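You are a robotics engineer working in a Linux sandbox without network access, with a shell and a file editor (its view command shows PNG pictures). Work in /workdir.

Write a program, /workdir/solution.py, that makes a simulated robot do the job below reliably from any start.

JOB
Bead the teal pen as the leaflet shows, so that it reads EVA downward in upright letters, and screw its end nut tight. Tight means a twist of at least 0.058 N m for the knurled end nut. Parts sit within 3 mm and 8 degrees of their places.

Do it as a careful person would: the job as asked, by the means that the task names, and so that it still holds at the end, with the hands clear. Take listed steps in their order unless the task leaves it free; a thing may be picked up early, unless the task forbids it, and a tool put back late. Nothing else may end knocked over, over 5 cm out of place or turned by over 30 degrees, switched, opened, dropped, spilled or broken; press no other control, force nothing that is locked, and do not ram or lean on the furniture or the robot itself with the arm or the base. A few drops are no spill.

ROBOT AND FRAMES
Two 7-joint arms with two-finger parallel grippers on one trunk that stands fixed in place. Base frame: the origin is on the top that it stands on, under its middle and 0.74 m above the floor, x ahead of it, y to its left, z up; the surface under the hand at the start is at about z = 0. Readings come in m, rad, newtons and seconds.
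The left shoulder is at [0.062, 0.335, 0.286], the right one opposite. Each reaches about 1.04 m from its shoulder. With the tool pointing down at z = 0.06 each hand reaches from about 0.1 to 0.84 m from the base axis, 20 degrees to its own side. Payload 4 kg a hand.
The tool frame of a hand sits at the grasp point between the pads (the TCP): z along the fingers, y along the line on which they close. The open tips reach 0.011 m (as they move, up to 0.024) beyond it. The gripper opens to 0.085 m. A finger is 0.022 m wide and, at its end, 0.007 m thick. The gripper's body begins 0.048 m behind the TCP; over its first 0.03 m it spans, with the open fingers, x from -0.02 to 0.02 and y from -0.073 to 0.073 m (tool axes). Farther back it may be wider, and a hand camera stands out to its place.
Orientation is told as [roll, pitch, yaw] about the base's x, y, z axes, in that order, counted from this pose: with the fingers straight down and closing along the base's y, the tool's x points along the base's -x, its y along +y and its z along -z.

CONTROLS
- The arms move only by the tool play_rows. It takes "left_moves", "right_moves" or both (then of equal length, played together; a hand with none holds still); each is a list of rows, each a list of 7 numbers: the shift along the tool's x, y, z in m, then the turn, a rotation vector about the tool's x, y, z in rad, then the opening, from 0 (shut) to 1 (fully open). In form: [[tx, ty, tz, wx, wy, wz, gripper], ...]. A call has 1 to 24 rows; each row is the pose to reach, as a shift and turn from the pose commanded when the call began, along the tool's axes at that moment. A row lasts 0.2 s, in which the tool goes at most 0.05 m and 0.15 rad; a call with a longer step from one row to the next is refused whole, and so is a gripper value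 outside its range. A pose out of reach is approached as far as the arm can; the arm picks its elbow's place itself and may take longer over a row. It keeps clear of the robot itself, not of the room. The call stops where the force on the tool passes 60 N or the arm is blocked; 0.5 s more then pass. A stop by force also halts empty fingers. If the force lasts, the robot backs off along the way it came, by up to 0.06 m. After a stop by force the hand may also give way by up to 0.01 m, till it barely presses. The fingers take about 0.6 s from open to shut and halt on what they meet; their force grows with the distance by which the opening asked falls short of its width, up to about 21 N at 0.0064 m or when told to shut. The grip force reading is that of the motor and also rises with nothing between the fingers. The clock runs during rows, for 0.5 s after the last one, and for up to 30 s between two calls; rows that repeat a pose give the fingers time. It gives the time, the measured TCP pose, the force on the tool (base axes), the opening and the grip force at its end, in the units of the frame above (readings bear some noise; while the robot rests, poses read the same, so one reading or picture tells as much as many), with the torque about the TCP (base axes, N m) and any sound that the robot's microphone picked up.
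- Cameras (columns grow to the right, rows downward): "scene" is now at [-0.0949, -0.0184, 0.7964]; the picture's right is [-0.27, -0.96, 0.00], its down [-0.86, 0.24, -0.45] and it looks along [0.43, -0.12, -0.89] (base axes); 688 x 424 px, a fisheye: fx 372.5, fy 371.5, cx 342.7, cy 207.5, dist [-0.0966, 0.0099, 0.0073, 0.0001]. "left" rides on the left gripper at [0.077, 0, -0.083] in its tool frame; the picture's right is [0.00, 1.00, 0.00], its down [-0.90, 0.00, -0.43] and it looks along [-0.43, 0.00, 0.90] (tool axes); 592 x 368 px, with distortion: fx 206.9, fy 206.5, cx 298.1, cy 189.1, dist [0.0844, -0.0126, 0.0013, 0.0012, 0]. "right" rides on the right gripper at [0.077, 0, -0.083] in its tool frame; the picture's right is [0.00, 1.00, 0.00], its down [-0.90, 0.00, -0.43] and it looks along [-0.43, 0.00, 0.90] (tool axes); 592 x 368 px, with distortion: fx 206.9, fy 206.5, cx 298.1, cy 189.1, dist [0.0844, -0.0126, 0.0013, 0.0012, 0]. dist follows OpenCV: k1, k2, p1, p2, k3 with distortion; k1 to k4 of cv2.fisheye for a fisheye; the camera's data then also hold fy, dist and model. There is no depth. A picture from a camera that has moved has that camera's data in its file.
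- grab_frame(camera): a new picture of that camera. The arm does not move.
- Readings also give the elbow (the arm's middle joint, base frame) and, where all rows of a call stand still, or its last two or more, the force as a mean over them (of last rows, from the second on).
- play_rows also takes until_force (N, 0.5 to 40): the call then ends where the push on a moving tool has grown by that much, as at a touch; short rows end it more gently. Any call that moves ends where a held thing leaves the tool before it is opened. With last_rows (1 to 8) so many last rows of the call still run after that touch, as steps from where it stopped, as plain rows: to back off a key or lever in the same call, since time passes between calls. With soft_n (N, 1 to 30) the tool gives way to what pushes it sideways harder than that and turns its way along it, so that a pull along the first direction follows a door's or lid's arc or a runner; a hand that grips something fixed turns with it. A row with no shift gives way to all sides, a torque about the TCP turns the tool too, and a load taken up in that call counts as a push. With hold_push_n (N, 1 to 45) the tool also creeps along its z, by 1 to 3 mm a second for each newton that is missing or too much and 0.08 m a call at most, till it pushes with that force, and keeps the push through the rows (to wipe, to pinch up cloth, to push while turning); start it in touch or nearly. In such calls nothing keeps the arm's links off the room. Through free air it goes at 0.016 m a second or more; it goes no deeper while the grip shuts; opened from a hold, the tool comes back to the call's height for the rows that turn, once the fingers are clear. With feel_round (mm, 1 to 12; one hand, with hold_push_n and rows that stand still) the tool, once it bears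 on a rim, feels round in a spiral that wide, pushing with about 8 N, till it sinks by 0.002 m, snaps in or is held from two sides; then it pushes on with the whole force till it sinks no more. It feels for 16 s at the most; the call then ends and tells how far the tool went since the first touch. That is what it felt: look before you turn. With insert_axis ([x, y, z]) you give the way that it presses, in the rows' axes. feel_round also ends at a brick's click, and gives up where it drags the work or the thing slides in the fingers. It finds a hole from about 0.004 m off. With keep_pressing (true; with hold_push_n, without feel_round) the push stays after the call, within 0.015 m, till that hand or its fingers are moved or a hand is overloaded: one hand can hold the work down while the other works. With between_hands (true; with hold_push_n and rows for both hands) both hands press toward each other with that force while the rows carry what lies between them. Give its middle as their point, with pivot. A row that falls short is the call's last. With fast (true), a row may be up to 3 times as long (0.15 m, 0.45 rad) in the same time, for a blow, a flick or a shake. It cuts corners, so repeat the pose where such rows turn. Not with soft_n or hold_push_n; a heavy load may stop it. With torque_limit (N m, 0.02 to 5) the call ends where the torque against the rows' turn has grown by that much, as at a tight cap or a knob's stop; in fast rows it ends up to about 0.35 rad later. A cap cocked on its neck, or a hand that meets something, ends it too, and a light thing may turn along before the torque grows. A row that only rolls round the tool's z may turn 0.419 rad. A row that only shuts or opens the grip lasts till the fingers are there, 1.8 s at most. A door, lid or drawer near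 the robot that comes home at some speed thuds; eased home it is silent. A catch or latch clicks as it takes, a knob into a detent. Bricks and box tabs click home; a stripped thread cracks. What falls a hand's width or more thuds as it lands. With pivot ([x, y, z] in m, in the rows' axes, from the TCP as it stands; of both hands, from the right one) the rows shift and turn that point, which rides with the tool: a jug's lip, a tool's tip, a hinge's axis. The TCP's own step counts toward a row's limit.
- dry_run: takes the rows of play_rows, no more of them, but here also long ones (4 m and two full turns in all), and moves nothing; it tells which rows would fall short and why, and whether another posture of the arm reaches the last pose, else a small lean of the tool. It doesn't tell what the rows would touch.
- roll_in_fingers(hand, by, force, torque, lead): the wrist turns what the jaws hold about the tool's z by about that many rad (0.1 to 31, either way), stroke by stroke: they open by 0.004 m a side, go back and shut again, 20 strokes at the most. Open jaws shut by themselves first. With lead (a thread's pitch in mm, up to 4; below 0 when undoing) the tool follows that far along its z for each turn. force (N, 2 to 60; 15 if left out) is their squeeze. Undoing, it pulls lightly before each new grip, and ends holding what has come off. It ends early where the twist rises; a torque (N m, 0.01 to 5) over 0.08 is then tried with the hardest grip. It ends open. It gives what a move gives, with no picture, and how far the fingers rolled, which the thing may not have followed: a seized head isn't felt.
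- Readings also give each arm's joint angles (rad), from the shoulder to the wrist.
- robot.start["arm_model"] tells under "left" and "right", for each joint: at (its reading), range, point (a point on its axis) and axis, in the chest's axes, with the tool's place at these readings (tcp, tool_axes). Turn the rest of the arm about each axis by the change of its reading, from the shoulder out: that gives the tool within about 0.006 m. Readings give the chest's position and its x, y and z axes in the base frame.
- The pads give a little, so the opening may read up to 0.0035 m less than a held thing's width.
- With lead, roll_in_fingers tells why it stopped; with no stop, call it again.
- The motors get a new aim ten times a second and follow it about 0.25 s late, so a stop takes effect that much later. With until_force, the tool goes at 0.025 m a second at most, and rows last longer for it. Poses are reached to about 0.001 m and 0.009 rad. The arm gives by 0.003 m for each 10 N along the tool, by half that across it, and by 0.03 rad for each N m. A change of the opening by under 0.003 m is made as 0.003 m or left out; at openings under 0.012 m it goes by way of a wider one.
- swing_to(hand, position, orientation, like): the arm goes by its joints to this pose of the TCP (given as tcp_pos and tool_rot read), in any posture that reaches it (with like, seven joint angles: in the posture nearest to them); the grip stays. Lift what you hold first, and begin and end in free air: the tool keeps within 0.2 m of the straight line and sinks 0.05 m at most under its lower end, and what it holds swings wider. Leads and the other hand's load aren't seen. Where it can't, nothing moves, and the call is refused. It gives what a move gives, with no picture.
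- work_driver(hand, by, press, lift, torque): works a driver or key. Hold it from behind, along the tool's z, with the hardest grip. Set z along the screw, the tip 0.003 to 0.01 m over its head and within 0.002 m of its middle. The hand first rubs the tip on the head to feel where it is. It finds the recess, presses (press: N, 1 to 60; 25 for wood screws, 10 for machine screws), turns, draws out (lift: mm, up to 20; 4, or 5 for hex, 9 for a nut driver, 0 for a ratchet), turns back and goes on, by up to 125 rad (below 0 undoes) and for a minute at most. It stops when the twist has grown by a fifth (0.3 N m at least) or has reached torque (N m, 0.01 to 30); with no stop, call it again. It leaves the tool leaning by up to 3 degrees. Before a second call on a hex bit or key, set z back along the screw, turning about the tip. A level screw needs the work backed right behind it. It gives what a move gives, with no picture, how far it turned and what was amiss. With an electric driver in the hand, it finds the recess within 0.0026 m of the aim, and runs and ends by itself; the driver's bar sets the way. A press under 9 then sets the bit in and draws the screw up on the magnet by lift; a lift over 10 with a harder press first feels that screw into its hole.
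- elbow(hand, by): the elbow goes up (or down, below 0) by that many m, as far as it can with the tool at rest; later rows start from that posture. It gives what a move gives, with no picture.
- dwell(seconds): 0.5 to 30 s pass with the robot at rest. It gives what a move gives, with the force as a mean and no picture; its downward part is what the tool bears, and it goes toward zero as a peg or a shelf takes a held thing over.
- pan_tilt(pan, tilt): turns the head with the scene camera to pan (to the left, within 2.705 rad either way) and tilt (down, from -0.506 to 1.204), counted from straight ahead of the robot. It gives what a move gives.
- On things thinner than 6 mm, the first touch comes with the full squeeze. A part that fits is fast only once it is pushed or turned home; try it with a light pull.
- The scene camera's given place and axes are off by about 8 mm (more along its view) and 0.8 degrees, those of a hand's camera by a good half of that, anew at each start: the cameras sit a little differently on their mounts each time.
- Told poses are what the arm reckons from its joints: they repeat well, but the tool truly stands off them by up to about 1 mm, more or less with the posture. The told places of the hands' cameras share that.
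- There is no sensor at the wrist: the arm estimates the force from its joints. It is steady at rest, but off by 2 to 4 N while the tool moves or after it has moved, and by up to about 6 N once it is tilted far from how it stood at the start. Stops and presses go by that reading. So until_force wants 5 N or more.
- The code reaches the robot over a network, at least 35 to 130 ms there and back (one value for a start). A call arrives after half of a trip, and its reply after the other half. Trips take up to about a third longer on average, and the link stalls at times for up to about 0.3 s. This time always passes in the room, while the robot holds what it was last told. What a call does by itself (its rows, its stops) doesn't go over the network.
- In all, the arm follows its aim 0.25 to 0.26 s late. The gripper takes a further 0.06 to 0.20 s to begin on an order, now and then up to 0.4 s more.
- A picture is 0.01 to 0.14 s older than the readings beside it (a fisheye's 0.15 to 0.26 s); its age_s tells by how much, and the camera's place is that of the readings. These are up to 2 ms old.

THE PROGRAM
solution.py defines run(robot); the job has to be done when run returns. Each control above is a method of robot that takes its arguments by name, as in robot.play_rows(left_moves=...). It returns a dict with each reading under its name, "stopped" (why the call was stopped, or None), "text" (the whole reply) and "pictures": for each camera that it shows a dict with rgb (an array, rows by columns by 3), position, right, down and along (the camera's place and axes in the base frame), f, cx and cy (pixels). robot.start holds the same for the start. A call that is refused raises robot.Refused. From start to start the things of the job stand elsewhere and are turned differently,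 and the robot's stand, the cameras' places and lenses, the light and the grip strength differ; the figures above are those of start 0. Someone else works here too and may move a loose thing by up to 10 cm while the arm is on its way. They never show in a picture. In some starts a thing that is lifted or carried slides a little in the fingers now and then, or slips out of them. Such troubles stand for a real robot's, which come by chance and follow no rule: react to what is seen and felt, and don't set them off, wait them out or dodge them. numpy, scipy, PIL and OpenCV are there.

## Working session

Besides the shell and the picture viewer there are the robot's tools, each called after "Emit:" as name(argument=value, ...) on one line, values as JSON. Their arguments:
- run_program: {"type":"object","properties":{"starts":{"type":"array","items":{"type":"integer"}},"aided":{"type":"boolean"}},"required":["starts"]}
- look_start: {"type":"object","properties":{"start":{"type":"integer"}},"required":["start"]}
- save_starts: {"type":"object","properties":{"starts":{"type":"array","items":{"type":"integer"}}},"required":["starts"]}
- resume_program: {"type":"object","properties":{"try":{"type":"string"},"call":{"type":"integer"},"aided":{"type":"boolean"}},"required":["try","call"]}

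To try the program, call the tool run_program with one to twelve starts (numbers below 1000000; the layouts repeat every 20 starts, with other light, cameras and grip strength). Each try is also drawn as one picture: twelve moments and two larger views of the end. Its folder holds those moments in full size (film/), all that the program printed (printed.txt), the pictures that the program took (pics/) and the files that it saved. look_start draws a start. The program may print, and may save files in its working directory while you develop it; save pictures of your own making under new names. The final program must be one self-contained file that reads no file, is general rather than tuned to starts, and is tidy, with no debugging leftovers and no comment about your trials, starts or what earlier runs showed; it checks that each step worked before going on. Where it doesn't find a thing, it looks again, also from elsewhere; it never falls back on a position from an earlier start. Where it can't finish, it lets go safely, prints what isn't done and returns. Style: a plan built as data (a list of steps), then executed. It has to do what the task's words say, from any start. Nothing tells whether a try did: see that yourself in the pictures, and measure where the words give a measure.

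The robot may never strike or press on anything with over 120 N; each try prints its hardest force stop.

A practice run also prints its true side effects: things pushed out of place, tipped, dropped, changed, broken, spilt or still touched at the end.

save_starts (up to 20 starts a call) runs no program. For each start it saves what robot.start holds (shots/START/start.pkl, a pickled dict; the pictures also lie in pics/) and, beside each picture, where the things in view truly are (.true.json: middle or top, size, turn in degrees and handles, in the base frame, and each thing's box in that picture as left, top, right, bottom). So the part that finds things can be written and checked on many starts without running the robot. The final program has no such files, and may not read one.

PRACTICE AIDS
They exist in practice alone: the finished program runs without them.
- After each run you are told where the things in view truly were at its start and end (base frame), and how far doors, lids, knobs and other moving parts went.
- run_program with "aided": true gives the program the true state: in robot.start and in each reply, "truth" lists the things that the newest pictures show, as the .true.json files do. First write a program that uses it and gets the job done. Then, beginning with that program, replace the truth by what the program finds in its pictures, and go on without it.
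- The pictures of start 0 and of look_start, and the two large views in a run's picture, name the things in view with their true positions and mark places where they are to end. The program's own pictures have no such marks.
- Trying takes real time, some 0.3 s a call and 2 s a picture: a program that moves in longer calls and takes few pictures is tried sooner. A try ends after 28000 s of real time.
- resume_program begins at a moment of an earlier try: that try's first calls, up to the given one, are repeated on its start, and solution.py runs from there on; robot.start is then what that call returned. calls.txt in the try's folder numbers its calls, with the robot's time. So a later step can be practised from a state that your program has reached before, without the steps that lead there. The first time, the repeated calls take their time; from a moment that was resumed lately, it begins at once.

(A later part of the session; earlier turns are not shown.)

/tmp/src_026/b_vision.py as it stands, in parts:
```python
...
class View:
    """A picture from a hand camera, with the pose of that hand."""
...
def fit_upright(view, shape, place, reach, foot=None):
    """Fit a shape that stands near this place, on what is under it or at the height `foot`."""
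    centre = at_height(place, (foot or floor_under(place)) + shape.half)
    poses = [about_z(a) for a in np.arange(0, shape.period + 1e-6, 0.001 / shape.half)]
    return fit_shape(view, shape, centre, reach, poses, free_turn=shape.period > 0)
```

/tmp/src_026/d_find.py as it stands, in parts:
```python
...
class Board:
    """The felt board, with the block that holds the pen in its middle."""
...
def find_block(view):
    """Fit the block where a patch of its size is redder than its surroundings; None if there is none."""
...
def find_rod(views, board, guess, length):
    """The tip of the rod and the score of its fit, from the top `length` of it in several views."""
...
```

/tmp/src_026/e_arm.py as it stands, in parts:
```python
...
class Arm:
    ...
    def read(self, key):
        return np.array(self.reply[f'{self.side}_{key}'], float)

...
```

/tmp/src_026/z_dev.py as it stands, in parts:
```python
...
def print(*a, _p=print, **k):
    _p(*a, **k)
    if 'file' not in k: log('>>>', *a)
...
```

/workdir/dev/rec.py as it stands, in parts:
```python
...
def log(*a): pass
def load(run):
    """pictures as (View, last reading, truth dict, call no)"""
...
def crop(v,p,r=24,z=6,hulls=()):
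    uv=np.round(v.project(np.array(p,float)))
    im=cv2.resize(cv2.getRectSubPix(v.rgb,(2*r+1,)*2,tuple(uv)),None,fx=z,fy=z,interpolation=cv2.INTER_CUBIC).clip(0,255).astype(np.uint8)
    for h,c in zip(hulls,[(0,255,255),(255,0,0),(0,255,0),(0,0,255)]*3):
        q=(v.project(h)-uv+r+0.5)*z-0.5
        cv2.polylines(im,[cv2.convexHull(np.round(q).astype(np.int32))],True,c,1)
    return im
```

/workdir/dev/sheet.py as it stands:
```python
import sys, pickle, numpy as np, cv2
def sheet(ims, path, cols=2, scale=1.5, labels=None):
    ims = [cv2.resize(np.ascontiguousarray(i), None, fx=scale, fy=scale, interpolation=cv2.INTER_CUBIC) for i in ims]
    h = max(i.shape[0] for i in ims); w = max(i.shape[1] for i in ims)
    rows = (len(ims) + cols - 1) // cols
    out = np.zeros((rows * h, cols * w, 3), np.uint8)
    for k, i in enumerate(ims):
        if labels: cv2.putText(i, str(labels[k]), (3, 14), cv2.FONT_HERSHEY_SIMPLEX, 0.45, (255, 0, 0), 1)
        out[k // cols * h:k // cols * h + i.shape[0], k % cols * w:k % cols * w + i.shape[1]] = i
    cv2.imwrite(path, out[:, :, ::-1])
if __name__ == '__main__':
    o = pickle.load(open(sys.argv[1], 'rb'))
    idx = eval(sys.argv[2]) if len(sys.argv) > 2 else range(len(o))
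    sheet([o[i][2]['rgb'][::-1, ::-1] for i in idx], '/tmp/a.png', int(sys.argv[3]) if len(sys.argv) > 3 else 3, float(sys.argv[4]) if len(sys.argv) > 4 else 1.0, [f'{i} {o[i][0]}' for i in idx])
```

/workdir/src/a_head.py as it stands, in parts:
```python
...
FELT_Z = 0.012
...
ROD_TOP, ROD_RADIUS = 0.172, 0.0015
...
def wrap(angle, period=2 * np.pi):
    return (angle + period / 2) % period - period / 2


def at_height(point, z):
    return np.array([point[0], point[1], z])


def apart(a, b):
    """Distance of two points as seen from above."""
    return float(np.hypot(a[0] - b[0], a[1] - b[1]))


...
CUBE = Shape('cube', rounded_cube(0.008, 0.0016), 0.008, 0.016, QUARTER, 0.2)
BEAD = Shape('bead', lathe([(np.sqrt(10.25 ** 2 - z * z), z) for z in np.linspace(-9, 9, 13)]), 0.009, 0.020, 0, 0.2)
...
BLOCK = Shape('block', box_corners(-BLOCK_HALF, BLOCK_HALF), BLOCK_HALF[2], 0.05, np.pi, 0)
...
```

```bash
cd /workdir; echo == 96; grep -v -e letter runs/026_start96/log.txt | awk '/grasp purple/{f=1} f' | cut -c1-170 | head -40; echo == 86; grep -v -e letter runs/026_start86/log.txt | awk '/grasp purple/{f=1} f' | cut -c1-170 | head -42
```

```text
== 96
c157 p40 t214 grasp purple bead [-1.57 0.00 0.00 0.04 1.00 0.00] [0.1773 -0.0895 0.021]
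c158 p41 t214 hole 0.8199 upright 0.8199
c158 p41 t214 close 2.401 misfit 4.913 moved [0.6105 -0.2893] [-0 0]
c161 p42 t216 hole 0.8041 upright 0.8041
c161 p42 t216 close 2.49 misfit 5.495 moved [0.2024 0.287] [-0 0]
c161 p42 t216 at [0.04 1.22 -0.78]
c162 p42 t218 shut 0.0199 [-0.70 0.00 -1.40]
c168 p44 t227 block 1.719 [-0.6716 -0.2931]
c168 p44 t227 rod 1.679 [-3.60 -2.60]
c168 p44 t227 held 3.71 [-0 0.2189 -0.5253] 0.0199
c171 p45 t229 held 3.976 [0 0.1252 -0.3543] 0.0199
c171 p45 t229 hover [0.2438 0.605 -0.6258]
c174 p46 t231 held 3.919 [-0 0.1492 -0.4242] 0.0199
c174 p46 t231 hover [0.0406 -0.5258 0.3424]
c177 p47 t233 held 3.945 [0 0.1858 -0.4914] 0.0199
c177 p47 t233 hover [0.047 -0.0004 -0.0852]
c178 p47 t235 sunk 0.4852 True [-0.6 -0.5 -0.3]
c182 p48 t238 held 3.853 [-0 0.1484 -0.2072] 0.0199
c182 p48 t238 hover [-0.13 -0.24 -0.92]
c183 p48 t240 sunk 0.9154 True [-1.00 0.70 0.80]
c187 p49 t242 held 3.933 [-0 0.1022 -0.2529] 0.0199
c187 p49 t242 hover [-0.21 -0.09 -0.77]
c188 p49 t245 sunk 10.17 False [-1.20 0.70 0.50]
c189 p49 t246 seat 0.02797 False [-4.40 1.00 5.70]
c195 p51 t252 on pen pu [1.85 1.62] [8.35 -1.45 -19.85] 26.97 [0 0]
c195 p51 t252 >>> thread the focal bead: the purple bead is not on the pen
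c199 p53 t254 on pen pu [1.78 1.64] [8.63 -1.56 -19.51] 27.7 [0 0]
c201 p54 t255 block 1.685 [-0.3705 -0.2199]
c201 p54 t255 stock gr0 bl0 en0 3
c204 p55 t262 block 1.762 [0.1555 -0.0073]
c204 p55 t262 stock gr0 bl0 en1 3
c206 p56 t267 block 1.848 [-0.5974 -0.1901]
c206 p56 t267 stock gr0 bl0 en0 3
c208 p57 t270 block 1.829 [-0.1279 0.2125]
c208 p57 t270 stock gr0 bl1 en2 3
c210 p58 t272 block 1.786 [-0.31 -0.81]
c210 p58 t272 stock gr0 bl0 en0 3
c219 p62 t283 on block 0 []
c219 p62 t283 >>> thread the focal bead: the purple bead was not found
c224 p64 t291 on pen pu [1.84 1.68] [8.54 -1.55 -20.08] 31 [0 0]
== 86
c135 p38 t194 grasp purple bead [-0.52 0.00 0.00 0.04 1.00 0.00] [0.2386 -0.1431 0.021]
c136 p39 t194 hole 1.02 upright 1.02
c136 p39 t194 close 2.267 misfit 0.3885 moved [0.78 0.45] [-0 0]
c139 p40 t197 hole 0.7683 upright 0.7683
c139 p40 t197 close 2.275 misfit 0.03104 moved [0.0425 0.1143] [-0 0]
c139 p40 t197 at [-0.87 0.67 -0.25]
c140 p40 t199 shut 0.0199 [-1.70 1.80 1.50]
c145 p41 t205    ! ['heard: thud', 'stopped in row 4 (right hand): the held thing left the tool; the commanded pose is now the measured one']
c145 p41 t205 >>> thread the focal bead: the right arm was stopped: the held thing left the tool
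c150 p43 t210 on pen pu [1.80 1.69] [1.60 -1.56 -18.50] 31 [0 0]
c152 p44 t211 block 1.566 [-0.6959 -0.3108]
c152 p44 t211 stock gr0 bl0 en0 3
c155 p45 t217 block 1.51 [0.0543 -0.2688]
c155 p45 t217 stock gr0 bl0 en0 3
c157 p46 t222 block 1.717 [0.2804 0.5043]
c157 p46 t222 stock gr0 bl0 2
c159 p47 t225 block 1.789 [-0.3983 -0.3149]
c159 p47 t225 stock gr0 bl1 en1 3
c161 p48 t228 block 1.62 [0.4696 0.1315]
c161 p48 t228 stock gr0 bl0 en0 3
c170 p52 t238 on block 8 [(np.float64(2.16), [0.326, -0.093, 0.063]), (np.float64(2.14), [0.326, -0.093, 0.063]), (np.float64(2.26), [0.326, -0.094, 0.063]), (np.float64(
c174 p52 t246 grasp purple bead [-1.05 0.20 -0.01 0.04 0.00 0.00] [0.3258 -0.0935 0.063]
c175 p53 t246 hole 0.3663 upright 0.1979
c175 p53 t246 close 0.6165 misfit 31 moved [-1.04 -6.99] [-0 0]
c175 p53 t246 >>> thread the focal bead: the purple bead is no longer where it was seen
c181 p55 t252 on pen pu [1.78 1.71] [1.66 -1.50 -18.72] 31 [0 0]
c183 p56 t253 block 1.593 [-0.5752 -0.3379]
c183 p56 t253 stock gr0 bl0 en0 3
c186 p57 t260 block 1.519 [-0.2898 -0.1287]
c186 p57 t260 stock gr0 bl0 en0 3
c188 p58 t265 block 1.713 [0.2744 0.5058]
c188 p58 t265 stock gr0 bl0 2
c190 p59 t268 block 1.795 [-0.4328 -0.6238]
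c190 p59 t268 stock gr0 bl2 en1 3
c192 p60 t271 block 1.64 [0.74 -0.54]
c192 p60 t271 stock gr0 bl1 en0 3
c201 p64 t282 on block 8 [(np.float64(2.16), [0.326, -0.094, 0.063]), (np.float64(2.14), [0.326, -0.094, 0.063]), (np.float64(2.24), [0.326, -0.094, 0.063]), (np.float64(
c205 p64 t291 grasp purple bead [-1.05 0.20 -0.01 0.04 0.00 0.00] [0.3256 -0.0935 0.063]
c206 p65 t291 hole 0.04022 upright 0.002502
c206 p65 t291 hole 0.03687 upright 0.002476
c206 p65 t291 close 0.7376 misfit 20.3 moved [-7.81 3.64] [174.37 90.00]
c206 p65 t291 >>> thread the focal bead: the purple bead is no longer where it was seen
```

```bash
cd /workdir && echo == 68; grep -v -e ' letter ' runs/026_start68/log.txt | awk '/grasp end nut/{f=1} f' | cut -c1-230 | head -90
```

```text
== 68
c263 p69 t362 grasp end nut [-2.36 0.00 0.00 0.03 1.00 0.00] [0.1731 0.2117 0.0195]
c264 p70 t362 nut 1.971 1.664
c264 p70 t362 close 1.971 misfit 1.266 moved [0.2622 -0.0774] [-0 0]
c267 p71 t365 nut 2.065 1.694
c267 p71 t365 close 2.065 misfit 1.879 moved [0.1559 0.1344] [-0 0]
c267 p71 t365 at [1.47 -0.35 -0.22]
c268 p71 t367 shut 0.014 [1.00 -1.00 -1.20]
c272 p71 t381 left [-0.45 1.32 -0.22 2.32 1.79 -1.10 0.42] [0.4241 0.5131 0.3922]
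c274 p71 t386 left [0.001 0.0024 0.0774] [1.60 2.60 -0.90] [-0.33 -0.24 0.2] 0.0117
c279 p74 t389 rod 2.485 [0.03 -1.99]
c279 p74 t389 held 2.244 [-0 0.2537 -0.266] 0.014
c282 p75 t392 held 2.396 [-0 0.3353 -0.3359] 0.014
c282 p75 t392 hover [-0.3886 0.0505 -0.6046]
c283 p75 t394 sunk 2.505 True [0.30 -0.90 0.20]
c284 p75 t398 turn [0.3145 0.0278 0.1953] [-1.80 -3.50 5.10] -0.258 None
c285 p75 t402 turn [0.3152 0.0293 0.1944] [1.20 -0.50 4.30] -2.398 None
c286 p75 t404 pull 1 [1.30 2.70 -5.80] False
c289 p75 t410 free [0.0015 -0.0005 0.0022]
c290 p75 t461    ! ['fingers rolled: 12.008', 'strokes: 5']
c290 p75 t461 roll [0.3145 0.0287 0.193] None 12.01 -2.36
c292 p76 t520    ! ['fingers rolled: 12.008', 'strokes: 5']
c292 p76 t520 roll [0.3145 0.028 0.1895] None 12.01 -1.871
c294 p77 t562    ! ['fingers rolled: 4.73', 'strokes: 5', 'stopped: the twist at the wrist rose to the torque asked for']
c294 p77 t562 roll [0.3148 0.0286 0.1877] the twist at the wrist rose to the torque asked for 4.73 -0.597
c296 p78 t569    ! ['fingers rolled: 0.803', 'strokes: 1']
c296 p78 t569 roll [0.3146 0.0284 0.1877] None 0.803 -1.412
c298 p79 t577    ! ['fingers rolled: 0.803', 'strokes: 1']
c298 p79 t577 roll [0.3144 0.0283 0.1875] None 0.803 -2.18
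c299 p80 t577 >>> tighten the nut: the nut does not come tight
c310 p82 t599 on pen en [2.36 2.31] [2.89 0.29 -1.93] 1.005 [0 0]
c313 p82 t606 left [-0.45 1.32 -0.22 2.32 1.79 -1.10 0.41] [0.424 0.5139 0.3909]
c315 p82 t611 left [0.0007 0.0025 0.0781] [4.20 1.00 0.10] [0.22 -0.34 -0.13] 0.0117
c320 p85 t614 on pen en [2.39 2.28] [-1.79 -0.72 -1.57] 2.311 [0 0]
c323 p85 t624    ! ['fingers rolled: 0.803', 'strokes: 1']
c323 p85 t624 roll [0.3117 0.0271 0.1919] None 0.803 1.155
c325 p86 t631    ! ['fingers rolled: 0.803', 'strokes: 1']
c325 p86 t631 roll [0.3118 0.0274 0.1917] None 0.803 0.431
c326 p87 t631 >>> tighten the nut: the nut does not come tight
c336 p89 t646 on pen en [2.33 2.26] [0.02 -2.36 -2.50] 2.232 [0 0]
c339 p89 t653 left [-0.46 1.32 -0.23 2.32 1.79 -1.09 0.41] [0.4219 0.5161 0.3932]
c341 p89 t658 left [0.0007 0.0024 0.0788] [3.40 0.60 0.10] [0.19 -0.11 -0.11] 0.0117
c346 p92 t662 on pen en [2.33 2.27] [-1.59 -2.01 -0.72] 1.956 [0 0]
c349 p92 t672    ! ['fingers rolled: 0.803', 'strokes: 1']
c349 p92 t672 roll [0.3117 0.0255 0.1927] None 0.803 1.108
c351 p93 t685    ! ['fingers rolled: 0.279', 'strokes: 2', 'stopped: the twist at the wrist rose to the torque asked for']
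c351 p93 t685 roll [0.3134 0.0256 0.1928] the twist at the wrist rose to the torque asked for 0.279 0.74
c355 p94 t690 left [-0.34 1.38 -0.34 2.32 1.57 -1.04 0.52] [0.4471 0.4739 0.3681]
c357 p94 t694 square 0.0195 [0.0002 0.0017 0.1157] [0.20 -0.10 -0.80]
c358 p95 t694 >>> line up the letters: the cubes did not turn into line
c366 p95 t713 left [-0.50 1.22 -0.29 2.37 1.80 -1.05 0.34] [0.402 0.525 0.4329]
c368 p95 t718 square 0.0195 [0.0004 0.0028 0.1155] [1.30 2.80 1.30]
c369 p96 t718 >>> line up the letters: the cubes did not turn into line
c377 p96 t734 left [-0.50 1.22 -0.29 2.37 1.80 -1.06 0.34] [0.403 0.5241 0.4339]
c379 p96 t740 square 0.0195 [0.0001 0.0026 0.1169] [1.00 1.60 1.10]
c380 p97 t740 >>> line up the letters: the cubes did not turn into line
c388 p97 t758 left [-0.51 1.22 -0.30 2.38 1.79 -1.05 0.35] [0.4018 0.5268 0.4309]
c390 p97 t763 square 0.0191 [0.0003 0.002 0.1155] [1.20 4.30 -0.20]
c391 p98 t763 >>> line up the letters: the cubes did not turn into line
c399 p98 t779 left [-0.51 1.22 -0.30 2.37 1.80 -1.05 0.33] [0.402 0.5262 0.4339]
c401 p98 t785 square 0.0191 [0.001 0.0021 0.1171] [2.00 1.40 1.30]
c402 p99 t785 >>> line up the letters: the cubes did not turn into line
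c410 p99 t801 left [-0.50 1.22 -0.30 2.37 1.80 -1.05 0.34] [0.4029 0.526 0.432]
c412 p99 t806 square 0.0191 [-0.0001 0.003 0.1168] [-0.50 2.80 -0.20]
c413 p100 t806 >>> line up the letters: the cubes did not turn into line
c421 p100 t822 left [-0.52 1.22 -0.30 2.37 1.80 -1.04 0.34] [0.4009 0.5289 0.4319]
c423 p100 t828 square 0.0156 [-0.0001 0.0025 0.1154] [3.40 1.10 -0.10]
c425 p101 t829 left [-0.37 1.29 -0.40 2.39 1.55 -1.01 0.48] [0.4329 0.4819 0.4059]
c427 p101 t833 square 0.0156 [0 0.0022 0.1318] [1.30 0.30 -1.30]
c436 p104 t844 on pen en [2.38 2.31] [-1.47 -3.36 0.42] 2.388 [0 0]
c437 p104 t846 >>> Done.
c437 p104 t846 real 2485
```

```bash
cd /workdir && cat > /tmp/a1.py <<'E'
exec(open('/workdir/dev/rec.py').read())
import sys
for run in sys.argv[1:]:
    P,rec=load(run); print(run)
    prev=None
    for p,(v,last,T,c) in enumerate(P):
        row=[]
        for k in ('teal','yellow','pink','white','purple','knurled'):
            t=T.get(k)
            row.append(f"{k[0]}{wrap(t['yaw'],90) if k!='knurled' and k!='purple' else t['yaw']:.0f}" if t and (t['centre'][2]>0.09) else '-')
        if row!=prev and row[0]!='-': print(' p',p,'c',c,*row,end=' |')
        if row[0]!='-': prev=row
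    print()
E
python3 /tmp/a1.py 026_start68 026_start92 026_start94 026_start93
cat > /tmp/a2.py <<'E'
exec(open('/workdir/dev/rec.py').read())
P,rec=load('026_start96')
ims=[];lab=[]
for p in range(43,52):
    v,last,T,c=P[p]
    print(p,{k:(np.array(T[k]['centre'])*1e3,T[k].get('tilt')) for k in ('teal','white','purple') if k in T})
    ims.append(crop(v,[0.318,-0.023,0.16],50,3));lab.append(f"{p}")
sheet(ims,'/tmp/s.png',5,1,lab)
E
python3 /tmp/a2.py; grep -e ' rod ' -e sunk -e 'on pen' runs/026_start96/log.txt | head -14
```

```text
026_start68
 p 0 c 6 t0 - - - - - | p 10 c 35 t0 y0 - - - - | p 19 c 64 t0 y0 p0 - - - | p 36 c 134 t0 y0 p0 w0 - - | p 39 c 149 t0 y0 p0 - - - | p 52 c 204 t0 y0 p0 w0 - - | p 63 c 239 t0 y0 p0 w0 p-1 - | p 64 c 241 t0 y0 p0 w0 p0 - | p 72 c 275 t-1 y-1 p-1 w-1 p0 k97 | p 76 c 291 t-1 y-1 p-1 w-1 p0 k-135 | p 77 c 293 t-1 y-2 p-2 w-2 p0 k-95 | p 78 c 295 t-1 y-21 p-21 w-25 p-46 k-15 | p 79 c 297 t-1 y-22 p-22 w-28 p-55 k-60 | p 80 c 299 t-1 y-23 p-23 w-34 p-95 k-106 | p 83 c 316 t-2 y-23 p-24 w-36 p-96 k-106 | p 86 c 324 t-2 y-24 p-24 w-36 p-97 k-153 | p 87 c 326 t-3 y-24 p-24 w-36 p-97 k160 | p 88 c 334 t-3 y-24 p-25 w-36 p-97 k160 | p 90 c 342 t-3 y-24 p-25 w-37 p-97 k159 | p 93 c 350 t-3 y-25 p-26 w-37 p-98 k113 | p 94 c 352 t-4 y-26 p-27 w-39 p-100 k87 | p 95 c 358 t-3 y-25 p-26 w-38 p-99 k88 | p 96 c 369 t-2 y-24 p-25 w-37 p-98 k89 | p 97 c 380 t-1 y-23 p-24 w-36 p-97 k90 | p 99 c 402 t-1 y-22 p-23 w-35 p-96 k91 | p 101 c 424 t18 y-3 p-4 w-16 p-77 k110 | p 102 c 428 t28 y-6 p0 w0 p-62 k120 |
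026_start92
 p 0 c 5 t0 - - - - - | p 8 c 29 t0 y-1 - - - - | p 18 c 61 t0 y-1 p0 - - - | p 34 c 128 t0 y-1 p0 w-1 - - | p 35 c 130 t0 y-1 p0 w0 - - | p 36 c 133 t0 y-1 p0 w-1 - - | p 42 c 154 t0 y-1 p0 w-1 p112 - | p 54 c 211 t0 y0 p0 w0 p112 k113 | p 59 c 230 t0 y-7 p-8 w-8 p104 k-127 | p 60 c 232 t0 y-7 p-8 w-8 p104 k-94 | p 61 c 234 t0 y-7 p-8 w-8 p104 k129 | p 62 c 236 t0 y-7 p-8 w-9 p103 k106 | p 63 c 242 t6 y-1 p-2 w-2 p110 k112 | p 64 c 246 t6 y0 p-2 w-2 p110 k112 |
026_start94
 p 0 c 6 t0 - - - - - | p 11 c 50 t0 y0 - - - - | p 20 c 79 t0 y0 p-1 - - - | p 28 c 105 t0 y0 p-1 w1 - - | p 30 c 112 t0 y0 p-1 - - - | p 46 c 167 t0 y0 p-1 w1 - - | p 47 c 171 t0 y0 p-1 - - - | p 57 c 204 t0 y0 p-1 w0 - - | p 59 c 209 t0 y0 p-1 w1 - - | p 67 c 237 t0 y0 p-1 w1 p13 - | p 78 c 280 t0 y0 p-1 w1 p13 k-102 | p 80 c 290 t0 y0 p-1 w1 p13 - | p 152 c 653 t0 y0 p-1 w1 p13 k-44 | p 157 c 672 t-1 y-2 p-3 w-1 p10 k75 | p 158 c 674 t-1 y-2 p-2 w-1 p11 k109 | p 159 c 676 t-1 y-2 p-3 w-2 p10 k-28 | p 160 c 678 t-2 y-3 p-4 w-3 p8 k-57 | p 161 c 684 t-1 y-2 p-3 w-2 p9 k-56 |
026_start93
 p 0 c 5 t0 - - - - - | p 8 c 27 t0 y-1 - - - - | p 10 c 32 t0 y0 - - - - | p 27 c 114 t0 y0 p-1 - - - | p 31 c 128 t0 y0 p0 - - - | p 39 c 165 t0 y0 p0 w-1 - - | p 41 c 170 t0 y0 p0 w0 - - | p 50 c 200 t0 y0 p0 w0 p169 - | p 52 c 205 t0 y0 p0 w0 p148 - | p 94 c 379 t0 y0 p0 w0 p147 k107 | p 99 c 398 t2 y1 p1 w2 p148 k-127 | p 100 c 400 t3 y2 p2 w3 p149 k-93 | p 101 c 402 t3 y3 p3 w3 p149 k123 | p 102 c 404 t3 y3 p2 w3 p148 k101 | p 103 c 410 t3 y2 p2 w3 p148 k101 | p 104 c 414 t3 y2 p2 w2 p148 k101 |
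43 {'teal': (array([316., -21.,  94.]), 1), 'white': (array([317., -22., 140.]), 1), 'purple': (array([315., -80., 208.]), 0)}
44 {'teal': (array([316., -21.,  94.]), 1), 'white': (array([317., -22., 140.]), 1), 'purple': (array([313.,  40., 208.]), 1)}
45 {'teal': (array([316., -21.,  94.]), 1), 'white': (array([317., -22., 140.]), 1), 'purple': (array([312., -22., 182.]), 1)}
46 {'teal': (array([316., -21.,  94.]), 1), 'white': (array([317., -22., 140.]), 1), 'purple': (array([312., -23., 183.]), 1)}
47 {'teal': (array([316., -21.,  94.]), 1), 'white': (array([317., -22., 140.]), 1), 'purple': (array([312., -23., 183.]), 1)}
48 {'teal': (array([316., -21.,  94.]), 1), 'white': (array([317., -22., 140.]), 1), 'purple': (array([313., -23., 182.]), 2)}
49 {'teal': (array([316., -21.,  94.]), 1), 'white': (array([317., -22., 140.]), 1), 'purple': (array([310., -23., 182.]), 2)}
50 {'teal': (array([317., -22.,  94.]), 3), 'white': (array([319., -24., 140.]), 3), 'purple': (array([145.,  17.,   9.]), 0)}
51 {'teal': (array([317., -22.,  94.]), 3), 'white': (array([319., -24., 140.]), 3), 'purple': (array([145.,  17.,   9.]), 0)}
c52 p12 t98 rod 1.761 [0.2 -0.4]
c56 p13 t102 sunk 10.32 False [-1.00 0.00 -0.20]
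c63 p15 t111 on pen ye [2.34 2.20] [0.07 -0.87 -0.12] 0.5605 [-0.3109 -0.4535]
c78 p20 t129 rod 1.861 [0.40 -1.80]
c88 p23 t138 sunk 9.787 False [-1.40 -0.60 0.30]
c95 p25 t146 on pen pi [2.18 2.12] [-0.3072 0.3703 -0.043] 0.6041 [3.10 0.18]
c132 p33 t189 rod 1.807 [0.80 -2.40]
c145 p37 t200 sunk 10.09 False [-1.10 1.30 0.00]
c152 p39 t207 on pen wh [2.16 1.84] [1.28 0.11 -0.27] 1.405 [0.56 2.41]
c168 p44 t227 rod 1.679 [-3.60 -2.60]
c178 p47 t235 sunk 0.4852 True [-0.6 -0.5 -0.3]
c183 p48 t240 sunk 0.9154 True [-1.00 0.70 0.80]
c188 p49 t245 sunk 10.17 False [-1.20 0.70 0.50]
c195 p51 t252 on pen pu [1.85 1.62] [8.35 -1.45 -19.85] 26.97 [0 0]
```

View /tmp/s.png

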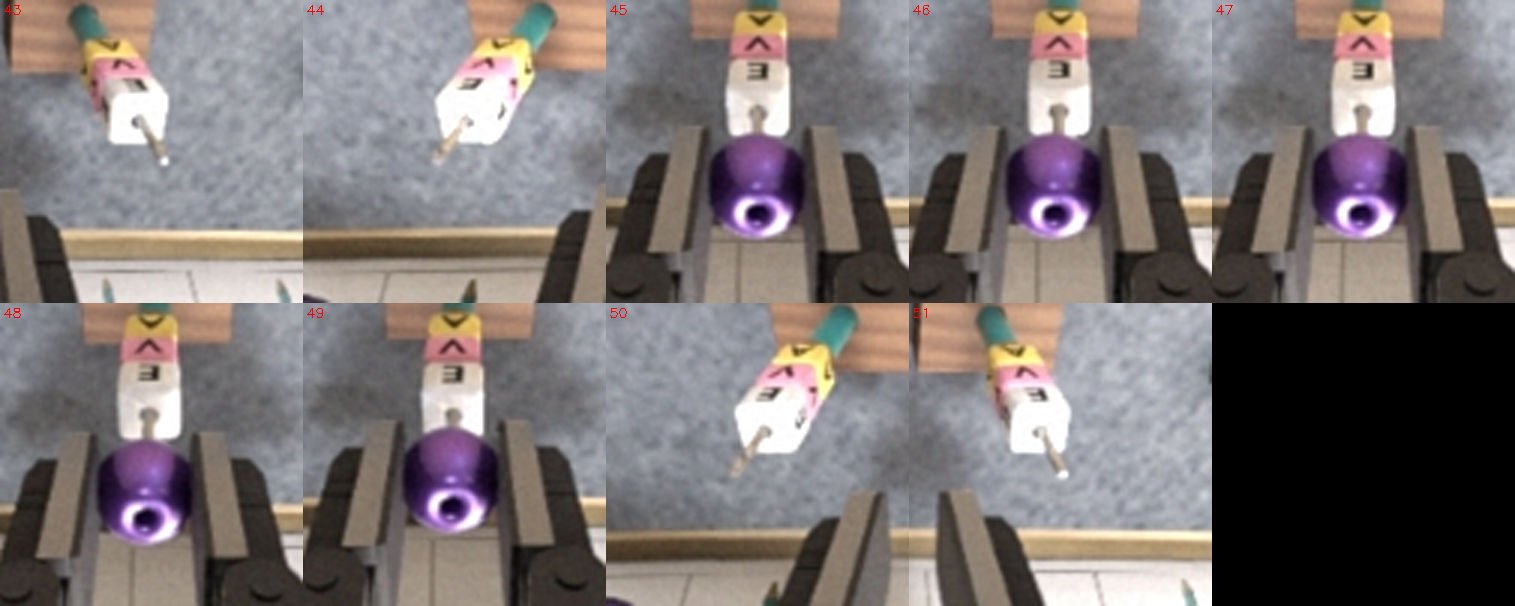

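```bash
cd /workdir && for s in 68 75 82 83 85 87 92 93 94 95; do echo "$s: $(grep -e ' turn \[' -e ' roll \[' -e ' free ' runs/026_start$s/log.txt | sed -E 's/^c[0-9]+ p[0-9]+ t[0-9]+ //; s/the twist at the wrist rose to the torque asked for/T/; s/\[[-0-9.]+ [-0-9.]+ ([-0-9.]+)\]/\1/; s/\[[^]]*\]//; s/None//; s/ +/ /g' | awk '{printf "%s %s %s %s| ", substr($1,1,1),$2,$3,($3=="T"?$4:"")}')"; done
cat > /tmp/a3.py <<'E'
exec(open('/workdir/dev/rec.py').read())
import re,os
cases=[]
for run in sorted(os.listdir('runs')):
    if run[:3] not in('020','026'): continue
    L=open(f'runs/{run}/log.txt').read().split('\n')
    P,rec=load(run)
    for i,l in enumerate(L):
        m=re.match(r'c\d+ p(\d+) t\d+ rod (\S+) \[(.*)\]',l)
        if not m: continue
        p=int(m[1]); views=[P[p-1][0],P[p][0]]; T=P[p][2]
        on=[k for k in('yellow','pink','white','purple') if k in T and 0.1<T[k]['centre'][2]<0.165]
        sunk=[]
        for l2 in L[i+1:]:
            if ' rod ' in l2 or '>>>' in l2 or 'on pen' in l2: break
            m2=re.search(r'sunk (\S+)',l2)
            if m2: sunk.append(float(m2[1]))
        for v in views: v.rgb=v.rgb.astype(np.uint8)
        cases.append((run,p,[v.__dict__ for v in views],len(on),np.array(T['grey']['centre']),np.array(T['teal']['centre']),np.array(T[on[-1]]['centre']) if on else None,float(m[2]),np.array(m[3].split(),float),sunk))
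pickle.dump(cases,open('/tmp/rods.pkl','wb')); print(len(cases))
E
python3 /tmp/a3.py
```

```text
68: t 0.1953 -0.258 | t 0.1944 -2.398 | f 0.0022  | r 0.193 12.01 | r 0.1895 12.01 | r 0.1877 T 4.73| r 0.1877 0.803 | r 0.1875 0.803 | r 0.1919 0.803 | r 0.1917 0.803 | r 0.1927 0.803 | r 0.1928 T 0.279| 
75: t 0.1963 -0.023 | t 0.1956 -2.143 | f 0.0009  | r 0.1951 12.01 | r 0.1938 12.01 | r 0.1938 T 8.186| r 0.1938 T 0.279| 
82: t 0.1958 -0.079 | t 0.1955 -2.192 | f 0.0019  | r 0.1957 12.01 | r 0.1945 12.01 | r 0.1944 T 8.186| r 0.1944 T 0.436| 
83: t 0.1957 -0.171 | t 0.1955 -2.311 | f 0.0018  | r 0.1959 12.01 | r 0.1933 12.01 | r 0.1929 T 8.535| r 0.1928 T 0.279| 
85: t 0.1965 0.012 | t 0.1961 -2.185 | f 0.0019  | r 0.1964 12.01 | r 0.1952 12.01 | r 0.1943 T 8.43| r 0.1942 T 0.279| 
87: t 0.1956 0.038 | t 0.1955 -2.154 | f 0.0022  | r 0.1963 12.01 | r 0.1952 12.01 | r 0.194 T 8.43| r 0.1939 T 0.279| 
92: t 0.1939 -0.112 | t 0.1934 -2.234 | f 0.0016  | r 0.1945 12.01 | r 0.1929 12.01 | r 0.1914 T 8.081| r 0.1914 T 0.279| 
93: t 0.1953 -0.093 | t 0.1955 -2.272 | f 0.0016  | r 0.1947 12.01 | r 0.1936 12.01 | r 0.1918 T 8.43| r 0.1916 T 0.279| 
94: t 0.1971 -0.19 | t 0.1963 -2.33 | f 0.0016  | r 0.1967 12.01 | r 0.1952 12.01 | r 0.1948 T 8.255| r 0.1947 T 0.506| 
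95: t 0.1961 -0.106 | t 0.1955 -2.222 | f 0.0025  | r 0.1961 12.01 | r 0.1946 12.01 | r 0.1929 T 8.186| r 0.1928 T 0.279| 
81
```

```bash
cd /workdir && cat > /tmp/a4.py <<'E'
exec(open('/workdir/dev/rec.py').read())
cases=pickle.load(open('/tmp/rods.pkl','rb'))
for run,p,ds,n,grey,teal,top,score,est,sunk in cases:
    if n==0: continue
    views=[]
    for d in ds:
        v=View.__new__(View); v.__dict__=dict(d); v.rgb=v.rgb.astype(np.float32); views.append(v)
    shape=BEAD if n==4 else CUBE
    st=0.1+0.016*min(n,3)+(0.018 if n==4 else 0)
    fits=[fit_upright(v,shape,at_height(grey,0.172),0.005,st-2*shape.half) for v in views]
    c=np.mean([f.centre for f in fits],0)
    b=find_block(views[1]); b=fit_upright(views[1],BLOCK,grey,0.006)
    foot=at_height(grey,FELT_Z+BLOCK.half)
    tip=foot+(c-foot)*(ROD_TOP-foot[2])/(c[2]-foot[2])
    tt=foot+(top-foot)*(ROD_TOP-foot[2])/(top[2]-foot[2])
    s=''
    if n<4:
        board=Board(grey,0); bare=ROD_TOP-st
        t1,s1=find_rod(views,board,tip,min(0.02,bare-0.015))
        s=f'rod {(t1-grey)[:2]*1e3} {s1:.2f} d={apart(t1,tip)*1e3:.1f}'
    print(run[2:].replace('_start',':'),n,'true',((tt-grey)[:2]*1e3).round(1),'cube',((tip-grey)[:2]*1e3).round(1),f'{min(f.score for f in fits):.1f} sp {apart(fits[0].centre,fits[1].centre)*1e3:.1f}',s,len(sunk))
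E
python3 /tmp/a4.py
```

```text
0:64 1 true [0. 0.] cube [ 2.1 -0.6] 2.5 sp 0.1 rod [ 1.09 -0.99] 2.17 d=1.1 1
0:64 2 true [ 1.5 -1.5] cube [ 1.8 -2.4] 2.3 sp 0.3 rod [ 1.19 -2.17] 2.20 d=0.6 1
0:64 3 true [ 2.6 -1.3] cube [ 3.  -2.8] 2.2 sp 0.5 rod [ 2.22 -2.19] 1.97 d=1.0 1
0:64 4 true [ 1.1 -1.1] cube [ 2.1 -1.6] 2.5 sp 0.3  1
0:68 1 true [-1.9 -1.9] cube [-4.9 -4.3] 2.5 sp 0.9 rod [-2.66 -1.89] 2.21 d=3.3 0
0:68 1 true [ 0.  -1.9] cube [-3.8 -3. ] 2.5 sp 0.3 rod [-1.56 -1.15] 2.23 d=2.8 1
0:68 2 true [ 3.1 -1.5] cube [ 0.3 -3.5] 2.4 sp 0.5 rod [-0.51 -2.47] 2.25 d=1.3 1
0:72 1 true [ 1.9 -1.9] cube [ 1.7 -2.8] 2.1 sp 0.2 rod [ 1.25 -2.  ] 1.52 d=0.9 1
0:72 2 true [ 1.5 -3.1] cube [ 0.8 -2.9] 2.0 sp 0.3 rod [ 0.61 -2.51] 1.56 d=0.4 1
0:72 3 true [-1.3 -2.6] cube [-0.3 -3. ] 1.8 sp 1.2 rod [-0.11 -2.44] 1.74 d=0.6 1
0:72 4 true [-1.1 -3.4] cube [-1.8 -2.8] 2.1 sp 0.5  1
0:75 1 true [0. 0.] cube [-1.8 -1.2] 2.1 sp 0.6 rod [-1.37  0.17] 2.09 d=1.5 1
0:78 1 true [1.9 0. ] cube [2.9 0.1] 2.4 sp 0.5 rod [ 2.53 -0.53] 2.05 d=0.7 1
0:78 2 true [4.6 0. ] cube [ 5.2 -0.6] 2.3 sp 0.0 rod [ 4.43 -0.99] 2.11 d=0.9 1
0:78 3 true [ 5.2 -1.3] cube [ 6.3 -1.4] 2.2 sp 0.1 rod [ 5.27 -1.01] 2.08 d=1.1 1
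0:78 4 true [-1.1 -1.1] cube [-0.8 -1.1] 2.5 sp 0.2  1
6:68 1 true [ 3.7 -1.9] cube [-0.1 -3.5] 2.4 sp 0.7 rod [ 1.08 -2.31] 2.15 d=1.7 1
6:68 2 true [ 4.6 -1.5] cube [ 2.3 -3.5] 2.4 sp 0.5 rod [ 2.06 -2.69] 2.18 d=0.8 0
6:68 2 true [ 4.6 -1.5] cube [ 2.5 -3.7] 2.3 sp 0.5 rod [ 1.7  -2.86] 2.18 d=1.1 1
6:68 3 true [ 5.2 -2.6] cube [ 3.4 -3.3] 2.2 sp 0.0 rod [ 3.04 -2.89] 2.25 d=0.6 1
6:68 4 true [ 0.  -2.2] cube [-1.6 -3.2] 2.5 sp 0.5  1
6:75 1 true [-1.9  3.7] cube [-3.3  3.6] 2.1 sp 0.4 rod [-3.29  2.6 ] 2.13 d=1.0 1
6:75 2 true [-3.1  3.1] cube [-3.8  3.8] 2.0 sp 0.4 rod [-4.63  3.96] 1.98 d=0.8 1
6:75 3 true [-3.9  5.2] cube [-4.7  6.2] 1.8 sp 0.4 rod [-4.94  5.85] 2.03 d=0.4 1
6:75 4 true [-1.1  4.5] cube [-1.5  5. ] 2.3 sp 0.5  4
6:82 1 true [0. 0.] cube [0.7 1.4] 2.4 sp 0.1 rod [0.47 0.63] 2.18 d=0.8 0
6:82 1 true [0. 0.] cube [0.2 1.7] 2.4 sp 0.7 rod [0.16 0.08] 2.15 d=1.6 1
6:82 2 true [-1.5  1.5] cube [-0.6  2.8] 2.3 sp 0.1 rod [-1.2   1.83] 2.14 d=1.2 1
6:82 3 true [ 1.3 -1.3] cube [ 1.2 -1.1] 2.2 sp 0.4 rod [ 1.21 -0.88] 2.29 d=0.2 1
6:82 4 true [1.1 0. ] cube [1.6 0.2] 2.5 sp 0.2  1
6:83 1 true [ 0.  -1.9] cube [ 0.8 -0.2] 2.7 sp 0.3 rod [0.83 0.4 ] 1.94 d=0.6 1
6:83 2 true [-1.5 -1.5] cube [-0.5  0. ] 2.5 sp 0.6 rod [-0.74  0.04] 1.82 d=0.2 1
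6:83 3 true [-1.3  1.3] cube [-0.7  2.5] 2.4 sp 0.7 rod [-4.53  1.89] 1.95 d=3.8 2
6:83 4 true [2.2 1.1] cube [2.1 2.2] 2.5 sp 0.7  1
6:85 1 true [ 1.9 -1.9] cube [ 0.6 -2.4] 2.5 sp 0.4 rod [ 0.36 -2.16] 2.02 d=0.3 1
6:85 2 true [ 1.5 -3.1] cube [ 1.4 -3.5] 2.3 sp 0.3 rod [ 1.42 -2.69] 2.04 d=0.8 1
6:85 3 true [ 3.9 -2.6] cube [ 3. -3.] 2.2 sp 0.3 rod [ 2.62 -2.64] 2.05 d=0.6 1
6:85 4 true [-1.1 -2.2] cube [-1.7 -3.2] 2.5 sp 0.2  1
6:86 1 true [0. 0.] cube [-1.4  0.6] 2.2 sp 0.4 rod [-0.55  0.04] 1.44 d=1.0 1
6:86 2 true [0. 0.] cube [-1.2  0.4] 2.0 sp 0.5 rod [-1.4  -0.15] 1.42 d=0.6 1
6:87 1 true [ 1.9 -1.9] cube [ 1.2 -1.1] 2.4 sp 0.1 rod [ 0.99 -1.13] 2.00 d=0.2 1
6:87 2 true [0.  1.5] cube [-0.1  1.6] 2.2 sp 0.4 rod [-0.27  1.19] 1.79 d=0.4 1
6:87 3 true [ 1.3 -1.3] cube [ 1.  -0.2] 2.1 sp 0.2 rod [ 1.16 -1.21] 2.14 d=1.0 1
6:87 4 true [ 0.  -1.1] cube [-0.8 -1.2] 2.3 sp 0.4  1
6:92 1 true [ 0.  -1.9] cube [-0.1 -0.3] 2.2 sp 0.1 rod [-0.94 -0.92] 1.94 d=1.0 1
6:92 2 true [ 1.5 -3.1] cube [ 1.5 -2.2] 2.1 sp 0.1 rod [ 1.34 -1.61] 2.01 d=0.6 1
6:92 3 true [ 3.9 -2.6] cube [ 3.1 -2.1] 1.9 sp 0.1 rod [ 1.52 -1.86] 2.10 d=1.6 1
6:92 4 true [ 0.  -2.2] cube [-0.3 -1.8] 2.3 sp 0.3  1
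6:93 1 true [ 3.7 -1.9] cube [5.5 0.4] 2.2 sp 0.3 rod [ 3.08 -0.17] 1.71 d=2.5 1
6:93 2 true [ 1.5 -1.5] cube [4.1 0.1] 2.1 sp 0.2 rod [ 3.12 -0.15] 1.70 d=1.0 1
6:93 3 true [ 1.3 -1.3] cube [ 3.8 -0. ] 1.9 sp 0.2 rod [ 2.45 -0.03] 1.69 d=1.4 1
6:93 4 true [ 2.2 -1.1] cube [ 3.6 -0.3] 2.2 sp 0.4  1
6:94 1 true [0. 0.] cube [-2.2  2.6] 2.8 sp 0.1 rod [-0.77  1.  ] 2.26 d=2.1 1
6:94 2 true [0. 0.] cube [-1.1  1.7] 2.5 sp 0.3 rod [-0.26  1.53] 2.28 d=0.8 0
6:94 2 true [0. 0.] cube [-0.9  1. ] 2.5 sp 0.4 rod [-0.48  0.97] 2.17 d=0.4 1
6:94 3 true [-1.3 -1.3] cube [-2.   0.3] 2.5 sp 0.6 rod [-1.77  0.71] 2.43 d=0.4 1
6:94 4 true [ 0.  -2.2] cube [-1.1 -0.9] 2.4 sp 0.3  1
6:95 1 true [ 1.9 -3.7] cube [ 2.  -2.1] 2.6 sp 0.9 rod [ 1.55 -0.94] 2.18 d=1.3 1
6:95 2 true [ 3.1 -3.1] cube [ 3.4 -2.2] 2.4 sp 0.6 rod [ 2.83 -2.22] 2.12 d=0.6 1
6:95 3 true [ 3.9 -2.6] cube [ 3.9 -2.6] 2.4 sp 0.1 rod [ 2.46 -2.56] 2.13 d=1.4 1
6:95 4 true [-1.1 -3.4] cube [-1.6 -3. ] 2.5 sp 0.7  1
6:96 1 true [ 0.  -1.9] cube [-2.8 -4.7] 2.3 sp 0.3 rod [-1.59 -2.68] 1.86 d=2.3 1
6:96 2 true [ 0.  -3.1] cube [-2.7 -5. ] 2.1 sp 0.2 rod [-1.33 -3.36] 1.80 d=2.1 1
6:96 3 true [ 2.6 -2.6] cube [-0.3 -4.1] 1.8 sp 0.3 rod [-3.06 -5.1 ] 1.66 d=3.0 3
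```

```bash
cd /workdir && grep -v -e ' letter ' -e ' block ' -e ' nut [0-9]\.' -e stock -e ' at \[' runs/026_start94/log.txt | awk '/grasp end nut/{f=1} f' | cut -c1-190 | head -105
```

```text
c268 p75 t354 grasp end nut [-0.26 0.00 0.00 0.03 1.00 0.00] [0.3009 -0.0829 0.0195]
c269 p76 t354 close 2.175 misfit 2.996 moved [0.78 0.64] [-0 0]
c272 p77 t357 close 2.189 misfit 5.868 moved [-0.2502 0.1889] [-0 0]
c273 p77 t358 shut 0.0136 [-2.60 -0.60 -0.90]
c277 p77 t368 left [-0.23 1.26 -0.20 2.21 1.63 -1.23 0.31] [0.4491 0.4271 0.4142]
c279 p77 t373 left [0.0003 0.0031 0.0782] [1.60 1.90 -2.70] [-0.68 0.2 -0.16] 0.0116
c283 p79 t375    ! ['heard: thud', 'stopped in row 4 (right hand): the held thing left the tool; the commanded pose is now the measured one']
c283 p79 t375 >>> start the end nut: the right arm was stopped: the held thing left the tool
c292 p81 t388 on pen en [1.79 1.81] [1.27 -1.12 -18.93] 28.28 [0 0]
c298 p83 t395 close 2.221 misfit 3.426 moved [-0.73 1.84] [104.18 90.00]
c302 p83 t402 grasp end nut [-4.46 0.00 0.00 0.03 0.00 0.00] [0.3614 -0.1211 0.0189]
c303 p84 t402 close 2.231 misfit 6.126 moved [-0.74 0.46] [103.08 90.00]
c306 p85 t405 close 2.25 misfit 4.326 moved [0.2363 -0.4577] [105.27 90.00]
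c307 p85 t407 shut 0.0136 [-2.50 0.20 -0.70]
c311 p85 t416 set down [0.3329 0.1306 0.0381] [-4.45 0.00 0.00 0.03 0.00 0.00]
c322 p86 t439 grasp end nut [-1.27 -0.56 -0.00 0.03 0.00 1.31] [0.3321 0.1298 0.0195]
c323 p87 t439 close 0.5309 misfit 25.11 moved [3.46 1.78] [124.03 90.00]
c323 p87 t439 >>> start the end nut: the end nut is no longer where it was seen
c329 p89 t447 on pen en [1.74 1.82] [1.10 -1.15 -19.02] 29.13 [0 0]
c335 p91 t454 close 2.215 misfit 3.127 moved [0.13 -2.24] [-0 0]
c339 p91 t461 grasp end nut [-1.05 0.00 0.00 0.03 1.00 0.00] [0.3959 0.0658 0.0195]
c340 p92 t461 close 2.205 misfit 5.114 moved [1.36 2.49] [52.78 90.00]
c345 p92 t468 grasp end nut [-2.22 -0.56 -0.00 0.03 0.00 1.31] [0.3973 0.0683 0.0189]
c346 p93 t468 close 2.094 misfit 0.3365 moved [0.5148 -0.5539] [55.64 90.00]
c349 p94 t472 close 2.202 misfit 2.517 moved [0.0855 0.0012] [57.30 90.00]
c350 p94 t474 shut 0.0136 [-0.6 -0.2 0.1]
c352 p94 t477    ! ['right hand out of reach, approached as far as the arm can: row 9 (row 9: joint 6 at its end (1 is at the shoul']
c352 p94 t477 >>> start the end nut: the right arm fell short of a pose
c353 p94 t478    ! ['right hand out of reach, approached as far as the arm can: row 1 (row 1: joint 6 at its end (1 is at the shoul']
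c357 p94 t483    ! ['heard: thud', 'stopped in row 11 (right hand): the held thing left the tool; the commanded pose is now the measured one']
c357 p94 t483 >>> clear the hands: the right arm was stopped: the held thing left the tool
c362 p96 t489 on pen en [1.75 1.84] [1.83 -1.25 -19.96] 29.02 [0 0]
c370 p98 t500 close 2.302 misfit 7.28 moved [-0.70 -1.21] [-0 0]
c375 p98 t509 grasp end nut [-2.09 0.00 0.00 0.03 1.00 0.00] [0.3801 0.0885 0.0195]
c376 p99 t509 close 2.209 misfit 6.644 moved [0.89 0.80] [136.24 90.00]
c380 p99 t517 grasp end nut [0.0217 0 0.005 0.037 0 0] [0.381 0.0893 0.0189]
c381 p100 t517 close 2.265 misfit 3.552 moved [-1.27 0.32] [127.58 90.00]
c384 p101 t519 close 2.254 misfit 3.78 moved [0.1849 0.4403] [127.52 90.00]
c385 p101 t521 shut 0.0176 [-0.90 -0.90 0.10]
c389 p101 t528 set down [0.3275 0.1635 0.0379] [-0.5212 0 0.005 0.037 0 0]
c399 p102 t543 grasp end nut [-1.31 -0.56 -0.00 0.03 0.00 1.31] [0.3331 0.1597 0.0195]
c400 p103 t543 close 2.082 misfit 1.72 moved [-0.45 1.85] [108.11 90.00]
c403 p104 t546 close 2.237 misfit 3.122 moved [-0.4791 0.5017] [106.86 90.00]
c404 p104 t548 shut 0.0136 [-1.50 -1.10 -0.70]
c411 p104 t561 set down [0.3202 0.1003 0.0386] [0.00 0.75 -0.00 0.03 0.00 1.31]
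c422 p106 t578 close 2.139 misfit 0.9606 moved [0.22 -0.71] [-0 0]
c426 p106 t585 grasp end nut [-0.52 0.00 0.00 0.03 1.00 0.00] [0.3045 0.1005 0.0195]
c427 p107 t585 close 2.062 misfit 0.5286 moved [-0.25 0.82] [-0 0]
c430 p108 t588 close 2.131 misfit 2.278 moved [0.3102 0.0635] [-0 0]
c431 p108 t589 shut 0.014 [-2.10 -0.40 -0.10]
c433 p108 t595    ! ['heard: thud']
c434 p108 t595    ! ['stopped (right hand): the held thing left the tool; the commanded pose is now the measured one']
c434 p108 t595 >>> start the end nut: the left arm did not get into its posture
c439 p110 t601 on pen en [1.74 1.81] [1.44 -1.29 -19.40] 28.84 [0 0]
c445 p112 t609 close 2.262 misfit 3.355 moved [-1.31 0.77] [143.20 90.00]
c450 p112 t617 grasp end nut [-0.64 -0.56 -0.00 0.03 0.00 1.31] [0.3615 -0.1268 0.0189]
c451 p113 t617 close 2.127 misfit 1.902 moved [-0.50 0.80] [147.98 90.00]
c454 p114 t620 close 2.16 misfit 1.145 moved [-1.02 0.71] [147.32 90.00]
c455 p114 t622 shut 0.0136 [-2.00 -1.90 1.00]
c461 p114 t634 set down [0.3451 0.1482 0.0386] [-0.78 0.75 -0.00 0.03 0.00 1.31]
c472 p116 t650 close 2.143 misfit 1.08 moved [0.81 -0.12] [-0 0]
c476 p116 t656 grasp end nut [-0.52 0.00 0.00 0.03 1.00 0.00] [0.3346 0.1584 0.0195]
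c477 p117 t656 close 2.045 misfit 0.5517 moved [-0.4224 0.0914] [-0 0]
c480 p118 t659 close 2.097 misfit 1.313 moved [0.0739 0.1824] [-0 0]
c481 p118 t661 shut 0.014 [-1.30 0.60 -1.10]
c483 p118 t665    ! ['heard: thud', 'stopped in row 5 (right hand): the held thing left the tool; the commanded pose is now the measured one']
c483 p118 t665 >>> start the end nut: the right arm was stopped: the held thing left the tool
c488 p120 t669 on pen en [1.77 1.81] [1.63 -1.23 -19.32] 28.16 [0 0]
c494 p122 t676 close 2.182 misfit 5.223 moved [0.2641 0.6076] [132.52 90.00]
c498 p122 t681 grasp end nut [-0.83 0.00 0.00 0.03 0.00 0.00] [0.3196 0.1176 0.0189]
c499 p123 t681 close 2.12 misfit 1.14 moved [-0.3323 0.2147] [131.74 90.00]
c502 p124 t684 close 2.22 misfit 1.582 moved [-0.052 -0.1433] [131.27 90.00]
c503 p124 t686 shut 0.0136 [-1.20 0.00 1.20]
c507 p124 t695 set down [0.3653 -0.1689 0.0384] [-0.78 0.00 0.00 0.03 0.00 0.00]
c517 p125 t709 grasp end nut [-0.79 -0.56 -0.00 0.03 0.00 1.31] [0.3676 -0.1698 0.0195]
c518 p126 t709 close 2.112 misfit 1.651 moved [-1.95 2.20] [135.73 90.00]
c521 p127 t712 close 2.205 misfit 3.359 moved [-0.4456 0.1005] [132.91 90.00]
c522 p127 t714 shut 0.0136 [-1.00 -1.80 -0.70]
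c526 p127 t719    ! ['heard: thud', 'stopped in row 4 (right hand): the held thing left the tool; the commanded pose is now the measured one']
c526 p127 t719 >>> start the end nut: the right arm was stopped: the held thing left the tool
c531 p129 t724 on pen en [1.76 1.85] [1.22 -1.31 -18.84] 29.5 [0 0]
c537 p131 t730 close 2.197 misfit 2.863 moved [1.25 -0.03] [7.34 90.00]
c542 p131 t738 grasp end nut [-3.01 -0.56 -0.00 0.03 0.00 1.31] [0.3738 -0.1543 0.0189]
c543 p132 t738 close 2.166 misfit 0.3884 moved [0.5367 -0.0552] [11.29 90.00]
c546 p133 t740 close 2.142 misfit 2.12 moved [-0.4064 -0.0847] [10.84 90.00]
c547 p133 t742 shut 0.0136 [0.30 -1.20 -0.10]
c553 p133 t755 set down [0.345 0.1482 0.0386] [-0.78 0.75 -0.00 0.03 0.00 1.31]
c564 p135 t770 close 2.149 misfit 0.2397 moved [1.18 -0.01] [-0 0]
c568 p135 t776 grasp end nut [-0.52 0.00 0.00 0.03 1.00 0.00] [0.3346 0.1587 0.0195]
c569 p136 t776 close 2.064 misfit 0.3822 moved [-0.4575 0.268] [-0 0]
c572 p137 t779 close 2.124 misfit 0.6723 moved [-0.0895 -0.2506] [-0 0]
c573 p137 t781 shut 0.014 [-2.40 -0.80 0.70]
c575 p137 t785    ! ['heard: thud', 'stopped in row 6 (right hand): the held thing left the tool; the commanded pose is now the measured one']
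c575 p137 t785 >>> start the end nut: the right arm was stopped: the held thing left the tool
c580 p139 t789 on pen en [1.74 1.85] [1.28 -1.07 -19.84] 28.43 [0 0]
c586 p141 t796 close 2.173 misfit 7.474 moved [0.24 -1.80] [-0 0]
c590 p141 t802 grasp end nut [-0.52 0.00 0.00 0.03 1.00 0.00] [0.3316 0.0733 0.0195]
c591 p142 t802 close 2.181 misfit 2.765 moved [-0.1607 -0.4948] [-101.47 90.00]
c595 p142 t808 grasp end nut [-1.77 0.00 0.00 0.03 0.00 0.00] [0.3314 0.0728 0.0189]
c596 p143 t808 close 2.13 misfit 6.404 moved [0.0253 0.1396] [-99.75 90.00]
c599 p144 t810 close 2.223 misfit 4.584 moved [0.287 -0.6552] [-101.94 90.00]
c600 p144 t812 shut 0.0136 [-2.90 1.40 0.50]
c604 p144 t822 set down [0.3334 0.1594 0.0385] [-4.19 0.00 0.00 0.03 0.00 0.00]
c615 p145 t844 grasp end nut [-1.08 -0.56 -0.00 0.03 0.00 1.31] [0.3326 0.1599 0.0195]
c616 p146 t844 close 2.078 misfit 1.372 moved [-0.11 1.46] [121.58 90.00]
```

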